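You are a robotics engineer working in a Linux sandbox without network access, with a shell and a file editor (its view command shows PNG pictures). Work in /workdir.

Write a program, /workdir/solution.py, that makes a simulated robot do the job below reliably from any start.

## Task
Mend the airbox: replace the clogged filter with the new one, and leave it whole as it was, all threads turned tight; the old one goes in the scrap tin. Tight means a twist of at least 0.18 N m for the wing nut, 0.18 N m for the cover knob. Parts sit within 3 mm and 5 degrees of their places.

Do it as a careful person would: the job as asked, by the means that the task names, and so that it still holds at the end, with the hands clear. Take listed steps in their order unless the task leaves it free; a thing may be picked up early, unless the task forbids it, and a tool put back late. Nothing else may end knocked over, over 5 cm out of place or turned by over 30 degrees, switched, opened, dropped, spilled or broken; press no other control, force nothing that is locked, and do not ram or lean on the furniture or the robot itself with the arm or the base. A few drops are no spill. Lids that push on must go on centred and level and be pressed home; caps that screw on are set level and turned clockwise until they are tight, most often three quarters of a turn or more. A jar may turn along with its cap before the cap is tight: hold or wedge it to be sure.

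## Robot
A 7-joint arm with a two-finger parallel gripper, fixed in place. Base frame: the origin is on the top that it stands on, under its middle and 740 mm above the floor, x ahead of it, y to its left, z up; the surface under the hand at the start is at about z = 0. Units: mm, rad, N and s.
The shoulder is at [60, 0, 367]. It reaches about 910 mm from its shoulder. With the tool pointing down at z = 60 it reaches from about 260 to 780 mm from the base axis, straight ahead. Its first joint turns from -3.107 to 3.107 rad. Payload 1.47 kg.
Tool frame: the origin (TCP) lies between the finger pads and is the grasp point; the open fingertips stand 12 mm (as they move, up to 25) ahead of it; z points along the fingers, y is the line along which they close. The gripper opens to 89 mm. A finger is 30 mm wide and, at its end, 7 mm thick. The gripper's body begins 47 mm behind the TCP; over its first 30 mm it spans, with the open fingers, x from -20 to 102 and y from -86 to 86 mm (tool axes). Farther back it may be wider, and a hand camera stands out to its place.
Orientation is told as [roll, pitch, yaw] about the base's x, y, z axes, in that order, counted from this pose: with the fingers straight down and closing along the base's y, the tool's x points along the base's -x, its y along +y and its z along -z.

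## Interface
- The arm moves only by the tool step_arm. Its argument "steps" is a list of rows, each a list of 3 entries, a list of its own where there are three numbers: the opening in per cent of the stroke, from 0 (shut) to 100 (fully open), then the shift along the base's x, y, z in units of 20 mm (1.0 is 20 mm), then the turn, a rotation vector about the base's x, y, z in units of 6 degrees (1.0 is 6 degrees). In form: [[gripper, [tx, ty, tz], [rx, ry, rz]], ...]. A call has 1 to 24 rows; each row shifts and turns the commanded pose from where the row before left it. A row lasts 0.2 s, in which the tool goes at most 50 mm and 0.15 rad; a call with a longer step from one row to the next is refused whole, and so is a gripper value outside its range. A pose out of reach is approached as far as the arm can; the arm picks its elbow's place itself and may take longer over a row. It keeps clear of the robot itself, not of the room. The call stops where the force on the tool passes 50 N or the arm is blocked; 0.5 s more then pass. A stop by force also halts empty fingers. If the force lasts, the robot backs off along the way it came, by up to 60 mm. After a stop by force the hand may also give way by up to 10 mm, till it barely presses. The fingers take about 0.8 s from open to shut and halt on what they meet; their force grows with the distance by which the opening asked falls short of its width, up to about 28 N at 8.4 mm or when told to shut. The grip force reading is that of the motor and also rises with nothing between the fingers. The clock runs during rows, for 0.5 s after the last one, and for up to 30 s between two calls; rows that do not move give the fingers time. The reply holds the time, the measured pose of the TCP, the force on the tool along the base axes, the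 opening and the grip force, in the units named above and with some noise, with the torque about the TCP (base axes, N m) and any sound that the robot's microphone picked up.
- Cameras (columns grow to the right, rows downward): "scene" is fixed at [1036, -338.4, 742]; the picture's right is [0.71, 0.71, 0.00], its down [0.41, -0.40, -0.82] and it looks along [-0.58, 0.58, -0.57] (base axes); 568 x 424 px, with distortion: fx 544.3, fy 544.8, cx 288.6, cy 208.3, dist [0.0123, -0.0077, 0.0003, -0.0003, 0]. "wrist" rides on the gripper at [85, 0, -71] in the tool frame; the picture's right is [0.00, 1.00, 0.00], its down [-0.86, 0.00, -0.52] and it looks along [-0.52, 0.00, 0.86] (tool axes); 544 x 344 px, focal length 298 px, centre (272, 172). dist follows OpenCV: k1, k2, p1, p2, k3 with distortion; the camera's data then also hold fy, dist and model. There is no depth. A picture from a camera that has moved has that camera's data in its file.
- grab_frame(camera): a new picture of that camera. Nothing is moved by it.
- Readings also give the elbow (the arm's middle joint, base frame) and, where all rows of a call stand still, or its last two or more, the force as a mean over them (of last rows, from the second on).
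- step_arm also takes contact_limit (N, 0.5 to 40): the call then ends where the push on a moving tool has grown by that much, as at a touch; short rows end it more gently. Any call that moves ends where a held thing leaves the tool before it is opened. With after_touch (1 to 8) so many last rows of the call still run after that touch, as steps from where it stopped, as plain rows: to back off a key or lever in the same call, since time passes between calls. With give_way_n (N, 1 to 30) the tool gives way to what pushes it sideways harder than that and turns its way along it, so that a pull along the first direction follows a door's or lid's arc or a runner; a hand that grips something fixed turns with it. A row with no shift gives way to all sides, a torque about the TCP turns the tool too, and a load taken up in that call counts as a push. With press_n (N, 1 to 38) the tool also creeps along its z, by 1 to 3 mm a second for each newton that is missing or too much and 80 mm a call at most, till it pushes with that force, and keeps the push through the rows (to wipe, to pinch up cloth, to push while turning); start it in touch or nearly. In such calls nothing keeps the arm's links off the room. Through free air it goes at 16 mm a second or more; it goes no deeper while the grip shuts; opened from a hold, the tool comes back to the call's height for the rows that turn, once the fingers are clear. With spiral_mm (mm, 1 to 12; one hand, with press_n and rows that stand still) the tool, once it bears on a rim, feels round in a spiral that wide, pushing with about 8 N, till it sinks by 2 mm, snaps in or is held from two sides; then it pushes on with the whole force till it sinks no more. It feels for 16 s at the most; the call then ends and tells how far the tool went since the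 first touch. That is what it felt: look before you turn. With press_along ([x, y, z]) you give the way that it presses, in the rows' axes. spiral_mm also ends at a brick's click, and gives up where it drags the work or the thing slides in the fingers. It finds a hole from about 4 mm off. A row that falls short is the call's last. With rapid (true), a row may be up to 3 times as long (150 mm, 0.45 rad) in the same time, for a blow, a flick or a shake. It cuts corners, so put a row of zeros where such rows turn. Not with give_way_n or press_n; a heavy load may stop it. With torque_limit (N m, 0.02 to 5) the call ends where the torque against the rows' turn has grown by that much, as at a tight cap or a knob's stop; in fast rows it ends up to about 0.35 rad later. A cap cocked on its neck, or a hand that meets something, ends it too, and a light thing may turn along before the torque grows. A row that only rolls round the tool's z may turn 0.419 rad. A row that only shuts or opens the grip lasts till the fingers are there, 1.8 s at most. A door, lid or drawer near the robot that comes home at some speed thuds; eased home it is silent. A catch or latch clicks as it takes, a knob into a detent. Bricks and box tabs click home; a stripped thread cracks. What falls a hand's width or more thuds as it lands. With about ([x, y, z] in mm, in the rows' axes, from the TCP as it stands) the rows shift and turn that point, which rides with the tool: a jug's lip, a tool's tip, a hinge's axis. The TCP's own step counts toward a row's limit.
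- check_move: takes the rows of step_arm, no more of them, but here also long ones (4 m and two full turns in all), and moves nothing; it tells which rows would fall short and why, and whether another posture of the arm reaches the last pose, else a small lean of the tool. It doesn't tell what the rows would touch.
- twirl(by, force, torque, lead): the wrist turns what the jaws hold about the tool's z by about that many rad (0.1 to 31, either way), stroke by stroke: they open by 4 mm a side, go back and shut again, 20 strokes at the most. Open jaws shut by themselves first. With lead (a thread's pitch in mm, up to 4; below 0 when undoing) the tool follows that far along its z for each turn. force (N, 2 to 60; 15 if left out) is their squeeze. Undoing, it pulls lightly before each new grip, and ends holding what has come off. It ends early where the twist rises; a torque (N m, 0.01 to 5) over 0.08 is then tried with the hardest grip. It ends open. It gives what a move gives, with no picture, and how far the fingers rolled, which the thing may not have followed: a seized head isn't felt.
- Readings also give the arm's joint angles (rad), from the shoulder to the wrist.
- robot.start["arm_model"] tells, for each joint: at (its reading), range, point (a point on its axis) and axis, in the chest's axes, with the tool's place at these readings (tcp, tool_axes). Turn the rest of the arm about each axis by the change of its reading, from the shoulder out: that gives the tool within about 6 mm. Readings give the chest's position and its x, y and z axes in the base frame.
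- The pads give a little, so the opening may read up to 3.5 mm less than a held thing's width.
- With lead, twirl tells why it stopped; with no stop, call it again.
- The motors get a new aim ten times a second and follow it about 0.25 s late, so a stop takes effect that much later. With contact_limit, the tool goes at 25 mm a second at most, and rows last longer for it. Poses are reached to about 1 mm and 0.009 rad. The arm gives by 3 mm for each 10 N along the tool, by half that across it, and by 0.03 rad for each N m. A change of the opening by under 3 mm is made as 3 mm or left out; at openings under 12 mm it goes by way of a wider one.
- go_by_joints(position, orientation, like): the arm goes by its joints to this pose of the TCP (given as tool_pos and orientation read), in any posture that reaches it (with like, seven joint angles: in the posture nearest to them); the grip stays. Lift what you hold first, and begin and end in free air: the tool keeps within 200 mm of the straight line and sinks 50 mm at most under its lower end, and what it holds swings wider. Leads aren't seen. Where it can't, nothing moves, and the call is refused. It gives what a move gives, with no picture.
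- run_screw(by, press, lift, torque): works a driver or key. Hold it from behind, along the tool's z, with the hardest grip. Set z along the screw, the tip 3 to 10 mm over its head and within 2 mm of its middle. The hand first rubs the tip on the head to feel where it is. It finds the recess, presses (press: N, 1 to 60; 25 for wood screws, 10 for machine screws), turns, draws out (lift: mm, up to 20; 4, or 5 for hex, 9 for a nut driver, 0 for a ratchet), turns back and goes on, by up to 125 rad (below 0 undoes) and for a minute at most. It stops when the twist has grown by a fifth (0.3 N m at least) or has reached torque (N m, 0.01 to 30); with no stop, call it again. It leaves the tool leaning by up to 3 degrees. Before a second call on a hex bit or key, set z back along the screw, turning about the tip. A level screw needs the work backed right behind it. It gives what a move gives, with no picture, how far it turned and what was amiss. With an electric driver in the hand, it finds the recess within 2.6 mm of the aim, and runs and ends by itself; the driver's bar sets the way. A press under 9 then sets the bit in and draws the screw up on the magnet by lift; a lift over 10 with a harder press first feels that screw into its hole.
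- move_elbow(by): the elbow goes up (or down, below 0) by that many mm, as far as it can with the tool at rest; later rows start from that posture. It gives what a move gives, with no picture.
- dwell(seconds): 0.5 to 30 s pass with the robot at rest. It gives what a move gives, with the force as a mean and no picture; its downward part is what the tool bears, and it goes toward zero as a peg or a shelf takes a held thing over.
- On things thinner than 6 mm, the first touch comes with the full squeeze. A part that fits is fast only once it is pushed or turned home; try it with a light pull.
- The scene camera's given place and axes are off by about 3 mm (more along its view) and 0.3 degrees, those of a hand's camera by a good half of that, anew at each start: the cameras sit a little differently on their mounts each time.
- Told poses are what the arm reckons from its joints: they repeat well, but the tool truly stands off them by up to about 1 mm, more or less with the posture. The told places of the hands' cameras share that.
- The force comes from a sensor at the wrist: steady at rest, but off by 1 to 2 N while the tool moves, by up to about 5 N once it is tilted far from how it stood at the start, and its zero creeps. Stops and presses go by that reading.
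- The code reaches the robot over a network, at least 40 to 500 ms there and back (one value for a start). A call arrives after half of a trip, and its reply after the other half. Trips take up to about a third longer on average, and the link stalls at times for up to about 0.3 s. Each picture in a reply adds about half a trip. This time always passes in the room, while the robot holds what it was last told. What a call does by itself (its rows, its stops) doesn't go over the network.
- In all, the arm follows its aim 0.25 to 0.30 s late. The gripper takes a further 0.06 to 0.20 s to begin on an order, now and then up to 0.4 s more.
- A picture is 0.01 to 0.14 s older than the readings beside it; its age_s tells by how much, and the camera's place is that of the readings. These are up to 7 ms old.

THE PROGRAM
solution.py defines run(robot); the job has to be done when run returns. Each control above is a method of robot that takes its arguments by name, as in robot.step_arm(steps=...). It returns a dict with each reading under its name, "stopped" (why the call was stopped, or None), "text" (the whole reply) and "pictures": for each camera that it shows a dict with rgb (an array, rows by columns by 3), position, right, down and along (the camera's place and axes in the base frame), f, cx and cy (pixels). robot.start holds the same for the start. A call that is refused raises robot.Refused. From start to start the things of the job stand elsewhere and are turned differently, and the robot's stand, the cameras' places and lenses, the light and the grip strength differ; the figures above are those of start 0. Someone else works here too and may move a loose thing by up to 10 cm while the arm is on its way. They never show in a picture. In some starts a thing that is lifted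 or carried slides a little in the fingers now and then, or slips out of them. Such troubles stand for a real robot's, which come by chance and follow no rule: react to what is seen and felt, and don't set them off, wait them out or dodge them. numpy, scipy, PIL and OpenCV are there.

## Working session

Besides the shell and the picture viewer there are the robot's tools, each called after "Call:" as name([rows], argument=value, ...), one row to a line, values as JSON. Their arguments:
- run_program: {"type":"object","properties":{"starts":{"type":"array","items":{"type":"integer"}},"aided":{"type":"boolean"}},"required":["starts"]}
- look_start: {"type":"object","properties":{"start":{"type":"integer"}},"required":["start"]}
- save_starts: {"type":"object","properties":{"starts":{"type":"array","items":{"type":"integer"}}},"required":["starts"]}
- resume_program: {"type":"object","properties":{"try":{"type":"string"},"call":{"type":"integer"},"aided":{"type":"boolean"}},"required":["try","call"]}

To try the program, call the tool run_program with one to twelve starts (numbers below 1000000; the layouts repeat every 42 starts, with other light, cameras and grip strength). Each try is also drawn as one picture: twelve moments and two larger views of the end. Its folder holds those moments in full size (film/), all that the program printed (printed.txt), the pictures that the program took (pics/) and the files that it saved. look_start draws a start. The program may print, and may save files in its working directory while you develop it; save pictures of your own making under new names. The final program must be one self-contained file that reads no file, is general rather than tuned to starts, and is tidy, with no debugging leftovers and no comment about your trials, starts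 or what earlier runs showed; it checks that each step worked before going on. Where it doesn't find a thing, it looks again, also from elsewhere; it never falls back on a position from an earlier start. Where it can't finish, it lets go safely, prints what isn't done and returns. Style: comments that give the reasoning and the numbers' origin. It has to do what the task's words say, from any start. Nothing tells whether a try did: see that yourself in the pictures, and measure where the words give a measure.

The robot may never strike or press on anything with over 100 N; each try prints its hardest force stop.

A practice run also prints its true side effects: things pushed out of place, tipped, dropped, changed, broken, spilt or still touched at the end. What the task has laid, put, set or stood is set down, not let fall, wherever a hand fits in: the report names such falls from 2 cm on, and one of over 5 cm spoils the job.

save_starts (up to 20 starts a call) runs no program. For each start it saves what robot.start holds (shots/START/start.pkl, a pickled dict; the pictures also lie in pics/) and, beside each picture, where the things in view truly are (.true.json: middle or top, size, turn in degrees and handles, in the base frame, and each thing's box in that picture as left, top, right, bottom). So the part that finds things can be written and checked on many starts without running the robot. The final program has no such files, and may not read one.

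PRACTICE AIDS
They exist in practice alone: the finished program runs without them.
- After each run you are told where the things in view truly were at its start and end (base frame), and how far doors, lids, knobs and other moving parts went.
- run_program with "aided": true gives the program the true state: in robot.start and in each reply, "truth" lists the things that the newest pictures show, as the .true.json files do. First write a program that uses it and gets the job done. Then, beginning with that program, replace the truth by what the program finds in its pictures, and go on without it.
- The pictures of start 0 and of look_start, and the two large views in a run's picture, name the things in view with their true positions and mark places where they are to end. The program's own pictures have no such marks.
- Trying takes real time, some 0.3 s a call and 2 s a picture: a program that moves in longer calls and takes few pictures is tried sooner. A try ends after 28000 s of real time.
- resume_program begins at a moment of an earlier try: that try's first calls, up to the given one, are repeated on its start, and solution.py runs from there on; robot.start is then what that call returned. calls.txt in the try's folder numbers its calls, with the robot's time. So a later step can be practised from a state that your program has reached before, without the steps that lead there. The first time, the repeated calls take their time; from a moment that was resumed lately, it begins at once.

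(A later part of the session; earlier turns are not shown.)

```bash
cd /workdir && ls -la . src dev && wc -l src/*
```

```text
.:
total 108
drwxr-xr-x  8 agent agent  4096 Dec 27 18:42 .
drwxr-xr-x 22 root  root   4096 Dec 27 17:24 ..
drwxr-xr-x  3 agent agent  4096 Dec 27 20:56 dev
drwxr-xr-x  2 agent agent  4096 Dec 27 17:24 pics
drwxr-xr-x 80 agent agent  4096 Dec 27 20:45 runs
drwxr-xr-x 32 agent agent  4096 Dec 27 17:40 shots
-rw-r--r--  1 agent agent 66062 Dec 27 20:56 solution.py
drwxr-xr-x  2 agent agent  4096 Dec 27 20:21 src
drwxr-xr-x  3 agent agent  4096 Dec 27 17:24 start0

dev:
total 220
drwxr-xr-x 3 agent agent  4096 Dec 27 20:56 .
drwxr-xr-x 8 agent agent  4096 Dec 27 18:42 ..
-rw-r--r-- 1 agent agent   153 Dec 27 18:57 README
drwxr-xr-x 2 agent agent  4096 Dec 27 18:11 __pycache__
-rw-r--r-- 1 agent agent  2678 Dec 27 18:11 base.py
-rw-r--r-- 1 agent agent   365 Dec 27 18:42 build.py
-rw-r--r-- 1 agent agent  5239 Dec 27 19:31 cal.pkl
-rw-r--r-- 1 agent agent   568 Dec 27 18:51 ds.py
-rw-r--r-- 1 agent agent   915 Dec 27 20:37 fg.py
-rw-r--r-- 1 agent agent  1140 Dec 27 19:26 fk.py
-rw-r--r-- 1 agent agent  1050 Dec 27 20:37 lg.py
-rw-r--r-- 1 agent agent   359 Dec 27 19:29 ml.py
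-rw-r--r-- 1 agent agent   820 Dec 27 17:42 mont.py
-rw-r--r-- 1 agent agent   414 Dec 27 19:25 qq.py
-rw-r--r-- 1 agent agent 58536 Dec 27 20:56 sol.py
-rw-r--r-- 1 agent agent  1063 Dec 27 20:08 summ.py
-rw-r--r-- 1 agent agent   771 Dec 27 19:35 t_box.py
-rw-r--r-- 1 agent agent  2490 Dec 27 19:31 t_cal.py
-rw-r--r-- 1 agent agent   752 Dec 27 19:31 t_f2.py
-rw-r--r-- 1 agent agent   792 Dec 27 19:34 t_f3.py
-rw-r--r-- 1 agent agent   743 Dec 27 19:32 t_f4.py
-rw-r--r-- 1 agent agent   837 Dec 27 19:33 t_f5.py
-rw-r--r-- 1 agent agent  1917 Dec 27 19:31 t_feat.py
-rw-r--r-- 1 agent agent  1267 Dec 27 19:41 t_h.py
-rw-r--r-- 1 agent agent   655 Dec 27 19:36 t_h2.py
-rw-r--r-- 1 agent agent  1503 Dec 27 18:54 t_occ.py
-rw-r--r-- 1 agent agent  2486 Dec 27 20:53 t_room.py
-rw-r--r-- 1 agent agent  1451 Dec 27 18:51 t_stat.py
-rw-r--r-- 1 agent agent  1291 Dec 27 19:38 t_tin.py
-rw-r--r-- 1 agent agent   929 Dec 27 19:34 t_w.py
-rw-r--r-- 1 agent agent   574 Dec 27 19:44 undefined.py
-rw-r--r-- 1 agent agent  5176 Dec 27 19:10 x_aided.py
-rw-r--r-- 1 agent agent  2874 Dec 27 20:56 x_dice.py
-rw-r--r-- 1 agent agent  1895 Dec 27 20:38 x_drop.py
-rw-r--r-- 1 agent agent  1996 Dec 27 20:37 x_log.py
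-rw-r--r-- 1 agent agent   717 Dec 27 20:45 x_pics.py
-rw-r--r-- 1 agent agent  1058 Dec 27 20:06 x_probe.py
-rw-r--r-- 1 agent agent  1333 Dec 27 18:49 x_survey.py
-rw-r--r-- 1 agent agent  2654 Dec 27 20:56 x_trace.py

src:
total 88
drwxr-xr-x 2 agent agent  4096 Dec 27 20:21 .
drwxr-xr-x 8 agent agent  4096 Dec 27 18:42 ..
-rw-r--r-- 1 agent agent  1345 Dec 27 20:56 10_head.py
-rw-r--r-- 1 agent agent   910 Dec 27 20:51 12_parts.py
-rw-r--r-- 1 agent agent  9758 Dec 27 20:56 15_arm.py
-rw-r--r-- 1 agent agent  5347 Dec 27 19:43 20_view.py
-rw-r--r-- 1 agent agent  8342 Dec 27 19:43 30_find.py
-rw-r--r-- 1 agent agent  8404 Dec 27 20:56 40_room.py
-rw-r--r-- 1 agent agent  8555 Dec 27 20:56 50_scout.py
-rw-r--r-- 1 agent agent 15875 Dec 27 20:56 60_job.py
   56 src/10_head.py
   17 src/12_parts.py
  222 src/15_arm.py
  118 src/20_view.py
  158 src/30_find.py
  147 src/40_room.py
  177 src/50_scout.py
  342 src/60_job.py
 1237 total
```

```bash
cd /workdir && cat src/10_head.py src/12_parts.py src/15_arm.py src/20_view.py
```

```text
"""Replace the airbox's filter.

The airbox is a stack on one stud: filter, lid, wing nut, seal, cover, knob.
The parts come off from the top and are set down on free bench, the filters are
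swapped, and the parts go back in reverse order. All lengths are in mm, in the
base frame, with the bench at z = 0.
"""
import math
from collections import namedtuple
from contextlib import suppress
from copy import copy
from functools import cached_property
from itertools import chain, product

import cv2
import numpy as np
from scipy.optimize import least_squares
from scipy.spatial.transform import Rotation

PI = math.pi


class Trouble(Exception):
    """A step did not work and cannot be put right."""


class Setback(Exception):
    """A step did not work, and is worth another try."""


class Slipped(Setback):
    """The held part has left the fingers."""


def unit(angle):
    return np.array([math.cos(angle), math.sin(angle)])


def at(xy, z):
    return np.array([xy[0], xy[1], z], float)


def gap(a, b):
    """Distance between two places as seen from above."""
    return math.hypot(a[0] - b[0], a[1] - b[1])


def wrap(angle, period=2 * PI):
    return (angle + period / 2) % period - period / 2


def ramp(value, low, high):
    """0 at low, 1 at high, linear between them."""
    return np.clip((value - low) / (high - low), 0, 1)


# The parts, measured on the airbox. seat: height of the underside when in place.
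# hold: height of the TCP over the underside, such that the fingertips reach well down the
# part and still clear what is under it. width: reading when held. opening: to pass over it.
# snag: the least height over its seat or thread at which it can lodge, on a rim, a spigot or the stud's end.
Part = namedtuple("Part", "name radius height seat hold width opening snag")
KNOB = Part("cover knob", 18, 19, 169, 27.5, 33.6, 52, 4.5)
COVER = Part("cover", 72, 103, 66, 116.6, 40, 60, 3)
SEAL = Part("seal", 7.5, 12, 140, 27.5, 14.9, 34, 37)
NUT = Part("wing nut", 20, 19, 128, 28, 16.6, 53, 42)
LID = Part("filter lid", 60, 23, 105, 36.3, 34.1, 54, 7)
OLD_FILTER = Part("clogged filter", 58, 46, 66, 46, 26.4, 42, 15)
NEW_FILTER = OLD_FILTER._replace(name="new filter")

STUD_TOP = 179.5
TIN_HALF, TIN_RIM, TIN_FLOOR = 75, 28, 4


# ---------------------------------------------------------------- the arm

SHOULDER = np.array([60.0, 0.0, 367.0])
FINGERS_DOWN = np.diag([-1.0, 1.0, -1.0])
LEFT_LIMIT = 1.9  # rad of the first joint; beyond it the arm meets the post on its stand
STROKE = 0.89  # mm of opening for each per cent


class Pose(namedtuple("Pose", "tcp yaw pitch", defaults=(0.0,))):
    """A pose of the tool. Pitch is about the line of closing and lifts the camera's side.

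    Yaw is not wrapped, so that it also tells how far the wrist is wound.
    """

    @property
    def turn(self):
        return Rotation.from_euler("yz", [self.pitch, self.yaw])

    @property
    def axes(self):
        return self.turn.as_matrix() @ FINGERS_DOWN

    def at_height(self, z):
        return self._replace(tcp=at(self.tcp, z))

    def towards(self, other, share):
        return Pose(*(a + share * (b - a) for a, b in zip(self, other)))


def yaw_for(xy, roll):
    """The yaw at which the last joint reads `roll`; at 0 the camera is on the far side of the hand."""
    return math.atan2(xy[1] - SHOULDER[1], xy[0] - SHOULDER[0]) - PI - roll


def wound(xy, yaw):
    """The same yaw, wound so as to be nearest the middle of the last joint's range, and kept within 2.8 rad of it."""
    return yaw_for(xy, np.clip(wrap(yaw_for(xy, yaw)), -2.8, 2.8))


def posture(pose):
    """With the elbow straight up: the seven joint angles, the sixth joint's place and the forearm's direction.

    The sizes are those of robot.start["arm_model"]: upper arm 298 and forearm 351, their axes
    0.18 and 0.22 rad off those lines; the sixth joint 247 behind the TCP and 76 aside.
    """
    x, y, z = pose.axes.T
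    ahead, bend = at(-unit(yaw_for(pose.tcp, 0)), 0), 1
    for _ in range(4):
        aside = ahead - (ahead @ z) * z
        wrist = pose.tcp - 247 * z - math.copysign(76, bend) * aside / np.linalg.norm(aside) - SHOULDER
        span, swing = np.linalg.norm(wrist), math.atan2(wrist[1], wrist[0])
        rise = math.asin(wrist[2] / span)
        up, down = (math.acos(np.clip((span ** 2 + a ** 2 - b ** 2) / (2 * a * span), -1, 1))
                    for a, b in ((298, 351), (351, 298)))
        lean, dip = PI / 2 - rise - up - 0.18, rise - down - 0.22
        ahead = at(unit(swing) * math.cos(dip), math.sin(dip))
        bend = z @ at(unit(swing) * math.sin(dip), -math.cos(dip))
    nominal = yaw_for(pose.tcp, pose.yaw)
    joints = [swing, lean, 0, PI / 2 - lean - dip, math.atan2(z[:2] @ unit(swing + PI / 2), bend),
              math.acos(ahead @ z), nominal + wrap(-math.atan2(ahead @ y, ahead @ x) - nominal)]
    return np.array(joints), wrist + SHOULDER, ahead


def ease(pose):
    """How far a pose is from the arm's limits: 1 is ample, below 0 is unusable."""
    joints, wrist, _ = posture(pose)
    span = np.linalg.norm(wrist - SHOULDER)
    # The hand must stay bent down from the forearm: where the two line up, the wrist flips over.
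    bend = math.sin(joints[5]) * math.cos(joints[4])
    return min((646 - span) / 25, (span - 150) / 40, (bend - 0.05) / 0.2, (2.9 - abs(joints[6])) / 0.3,
               (LEFT_LIMIT - joints[0]) / 0.2, 1)


class Arm:
    """Moves the tool between poses, and keeps track of what has been commanded."""

    def __init__(self, robot):
        self.robot, self.reading = robot, robot.start
        self.grip = float(np.clip(self.width / STROKE, 0, 100))
        self.held = None  # (part, grip)
        self.call("move_elbow", by=200)
        self.adopt()

    def call(self, control, **arguments):
        """Use one of the robot's controls; returns why it was stopped, if it was."""
        self.reading = getattr(self.robot, control)(**arguments)
        stopped = self.reading["stopped"]
        # Calls that press do not tell of a loss, but the fingers then close on the stud or on nothing.
        if "left the tool" in (stopped or "") or (self.held and self.width < self.held[0].width / 2):
            self.held = None
            self.adopt()
            raise Slipped("it slipped out of the fingers")
        return stopped

    @property
    def tcp(self):
        return np.array(self.reading["tool_pos"], float)

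    @property
    def turn(self):
        return Rotation.from_euler("xyz", self.reading["orientation"])

    @property
    def axes(self):
        return self.turn.as_matrix() @ FINGERS_DOWN

    @property
    def width(self):
        return self.reading["width"]

    def adopt(self):
        """Take the measured pose for the commanded one, after a call that left that open."""
        near = yaw_for(self.tcp, self.reading["joint angles"][6])
        _, pitch, yaw = self.reading["orientation"]
        self.pose, self.aim_turn = Pose(self.tcp, near + wrap(yaw - near), pitch), self.turn

    def send(self, rows, **options):
        rows = [[self.grip, (shift / 20).tolist(), (np.degrees(turn) / 6).tolist()] for shift, turn in rows]
        for i in range(0, len(rows), 24):
            stopped = self.call("step_arm", steps=rows[i:i + 24], **options)
            if stopped:
                return stopped
        return None

    def rest(self, rows=1, **options):
        return self.send([(np.zeros(3), np.zeros(3))] * rows, **options)

    def open_to(self, width):
        self.grip = min(width / STROKE, 100)
        self.rest()

    def rows_to(self, goal, step):
        """Rows for a straight move, each within the limits of 50 mm and 0.15 rad."""
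        way = goal.tcp - self.pose.tcp
        swing = abs(goal.yaw - self.pose.yaw) + abs(goal.pitch - self.pose.pitch)
        n = max(1, math.ceil(np.linalg.norm(way) / step), math.ceil(swing / 0.13))
        # Any tilt that is left over from a contact is taken out along the way.
        left = (self.aim_turn * self.pose.turn.inv()).as_rotvec()
        n = max(n, math.ceil(np.linalg.norm(left) / 0.015))
        turns = [Rotation.from_rotvec(left * (1 - i / n)) * self.pose.towards(goal, i / n).turn for i in range(n + 1)]
        return [(way / n, (b * a.inv()).as_rotvec()) for a, b in zip(turns, turns[1:])]

    def move(self, goal, step=45):
        """Go through free air, and make sure of arriving."""
        for _ in range(4):
            stopped = self.send(self.rows_to(goal, step))
            if stopped:
                self.adopt()
                raise Trouble(f"the arm was stopped: {stopped}")
            self.pose, self.aim_turn = goal, goal.turn
            if self.settled():
                return
            self.adopt()
        raise Trouble("the arm cannot reach a pose that it needs")

    def settled(self):
        """Is the tool where it was sent? Poses are reached to about 1 mm and 0.009 rad."""
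        for waits in (1, 0):
            miss, twist = self.tcp - self.pose.tcp, (self.turn * self.aim_turn.inv()).as_rotvec()
            if np.linalg.norm(miss) < 1.6 and np.linalg.norm(twist) < 0.016:
                # Each miss is mostly chance, so only a share of it is put down to the bookkeeping.
                self.pose = self.pose._replace(tcp=self.pose.tcp + 0.3 * miss)
                self.aim_turn = Rotation.from_rotvec(0.3 * twist) * self.aim_turn
                return True
            if waits:
                self.rest(2)
        return False

    def feel(self, z, step=5, limit=4):
        """Go straight up or down to a height, or until something is touched; True at a touch."""
        goal = self.pose.at_height(z)
        stopped = self.send(self.rows_to(goal, step), contact_limit=limit)
        self.pose, self.aim_turn = goal, goal.turn
        if stopped or abs(self.tcp[2] - z) > 1.6:
            self.pose = goal.at_height(self.tcp[2])
        return bool(stopped)

    def spiral(self):
        """Let a part that bears on a rim feel its way in."""
        self.rest(2, press_n=8, spiral_mm=4, press_along=[0, 0, -1])
        self.adopt()

    def tidy_elbow(self):
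        """Turning the hand lets the elbow wander aside, towards the joints' limits; bring it back up.

        By joints, and at most 0.4 rad at a time, so that the tool strays by no more than 6 mm.
        """
        for _ in range(5):
            joints = np.array(self.reading["joint angles"])
            if abs(joints[2]) < 0.3:
                return
            like = joints + min(1, 0.4 / abs(joints[2])) * (posture(self.pose)[0] - joints)
            try:
                stopped = self.call("go_by_joints", position=self.tcp.tolist(),
                                    orientation=list(self.reading["orientation"]), like=like.tolist())
            except self.robot.Refused:
                return
            self.adopt()
            if stopped:
                raise Trouble(f"the arm was stopped: {stopped}")

    def fly(self, goal):
        """A long move through free air, in legs that are too short for the elbow to go far astray."""
        start = self.pose
        legs = math.ceil(len(self.rows_to(goal, 45)) / 8)
        for leg in range(1, legs + 1):
            # A held part goes at 0.15 m/s, so that it is not thrown far if it slips.
            self.move(start.towards(goal, leg / legs), step=30 if self.held else 45)
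            self.tidy_elbow()

    def roll(self, angle, step=0.39, **options):
        """Turn about the upright tool's own axis, which may go at 0.419 rad a row."""
        n = math.ceil(abs(angle) / step)
        stopped = self.send([(np.zeros(3), np.array([0, 0, angle / n]))] * n, **options)
        if stopped:
            near = yaw_for(self.tcp, self.reading["joint angles"][6])
            angle = near + wrap(self.reading["orientation"][2] - near) - self.pose.yaw
        self.pose = self.pose._replace(yaw=self.pose.yaw + angle)
        self.aim_turn = Rotation.from_rotvec([0, 0, angle]) * self.aim_turn
        return stopped


# ---------------------------------------------------------------- pictures

def finger_reach(width):
    """How far the fingertips stand ahead of the TCP at an opening.

    The fingers swing on 55 mm links, which gives the stated 12 mm when open
    and 25 mm when nearly shut.
    """
    return math.sqrt(55 ** 2 - (width / 2 - 8.9) ** 2) - 30


class Plan:
    """A square, level patch of the room on a grid: rows run along y, columns along x."""

    def __init__(self, centre, half, step):
        self.centre, self.step = np.array(centre[:2], float), step
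        self.n = int(round(half / step))
        line = np.arange(-self.n, self.n + 1) * step
        self.x, self.y = np.meshgrid(self.centre[0] + line, self.centre[1] + line)

    def points(self, z):
        return np.dstack([self.x, self.y, np.full_like(self.x, z)])

    def distance(self, xy):
        return np.hypot(self.x - xy[0], self.y - xy[1])

    def best(self, score):
        """Place and value of a map's highest cell."""
        i = np.unravel_index(np.argmax(score), score.shape)
        return np.array([self.x[i], self.y[i]]), float(score[i])

    def ring(self, radius, width):
        """Weights round a circle, adding up to 1, and the direction of each from the middle."""
        patch = Plan((0, 0), radius + 2.5 * width, self.step)
        weights = np.exp(-0.5 * ((patch.distance((0, 0)) - radius) / width) ** 2)
        return weights / weights.sum(), np.arctan2(patch.y, patch.x)


class View:
    """One picture with its camera.

    `mount` corrects the told pose of the camera: a shift and a rotation vector,
    both in the camera's own axes. `hand` is (TCP, tool axes, opening) for the
    wrist camera, so that the fingers can be masked out. `wood` is the colour of
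    the bench, if that is known.
    """

    def __init__(self, picture, mount=np.zeros(6), hand=None, wood=None):
        self.picture, self.hand, self.wood = picture, hand, wood
        self.rgb = np.asarray(picture["rgb"], np.float32)
        told = np.array([picture[k] for k in ("right", "down", "along")], float)
        self.origin = np.array(picture["position"], float) + mount[:3] @ told
        self.axes = Rotation.from_rotvec(mount[3:]).as_matrix() @ told
        self.clear = np.ones(self.rgb.shape[:2], np.float32)
        if hand is not None:
            self.mask_fingers(*hand)

    def corrected(self, mount, wood=None):
        return View(self.picture, mount, self.hand, wood)

    def mask_fingers(self, tcp, axes, width):
        tip = finger_reach(width)
        # Two boxes a side, 1.5 mm oversize: the pad, and the wider link behind it.
        for side in (-1, 1):
            for thick, front, back in ((9, tip + 1.5, -20), (16, tip - 12, -30), (44, tip - 38, -45)):
                self.mask([tcp + axes @ [x, side * y, z] for x in (-16.5, 16.5)
                           for y in (width / 2 - 1, width / 2 + thick) for z in (front, back)])

    def mask(self, corners):
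        """Leave out what lies behind the convex body with these corners."""
        u, v = self.project(np.array(corners))
        hull = cv2.convexHull(np.round(np.c_[u, v]).astype(np.int32))
        cv2.fillConvexPoly(self.clear, hull, 0)

    def project(self, points):
        p = self.picture
        c = (points - self.origin) @ self.axes.T
        depth = np.maximum(c[..., 2], 1)
        x, y = np.clip(c[..., 0] / depth, -3, 3), np.clip(c[..., 1] / depth, -3, 3)
        if p.get("dist") is not None:
            k1, k2, p1, p2, k3 = p["dist"]
            rr = np.minimum(x * x + y * y, 1.5)
            k = 1 + rr * (k1 + rr * (k2 + rr * k3))
            x, y = (x * k + 2 * p1 * x * y + p2 * (rr + 2 * x * x),
                    y * k + 2 * p2 * x * y + p1 * (rr + 2 * y * y))
        return p["cx"] - 0.5 + p["f"] * x, p["cy"] - 0.5 + p.get("fy", p["f"]) * y

    def sample(self, points, image=None):
        """The picture's (or a like-sized map's) values at a 2-D array of points, and which are seen."""
        u, v = (a.astype(np.float32) for a in self.project(points))
        values = cv2.remap(self.rgb if image is None else image, u, v, cv2.INTER_LINEAR,
                           borderMode=cv2.BORDER_REPLICATE)
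        return values, cv2.remap(self.clear, u, v, cv2.INTER_LINEAR) > 0.99

    @cached_property
    def logs(self):
        """Logarithms of red and of the ratios green to red and blue to red."""
        r, g, b = np.log(cv2.GaussianBlur(self.rgb, (0, 0), 0.8) + 4).transpose(2, 0, 1)
        return np.dstack([r, g - r, b - r])

    @cached_property
    def tone(self):
        """The same, less those of bare bench, which takes out exposure and colour cast."""
        return self.logs - (wood_colour([self]) if self.wood is None else self.wood)

    @cached_property
    def shades(self):
        """Brightness, and a hue that is 0 for wood and greys, above 0 for yellow and below for red."""
        return {"light": self.tone[..., 0].copy(), "hue": self.tone[..., 1] - 0.35 * self.tone[..., 2]}


def wood_colour(views):
    """Wood fills most of any wide view, and is the one large surface with far less blue than red."""
    pixels = np.concatenate([v.logs[v.clear > 0] for v in views])
    wood = (pixels[:, 2] < -0.5) & (abs(pixels[:, 1] + 0.38) < 0.28)
    return np.median(pixels[wood] if wood.sum() > 500 else pixels, axis=0)
```

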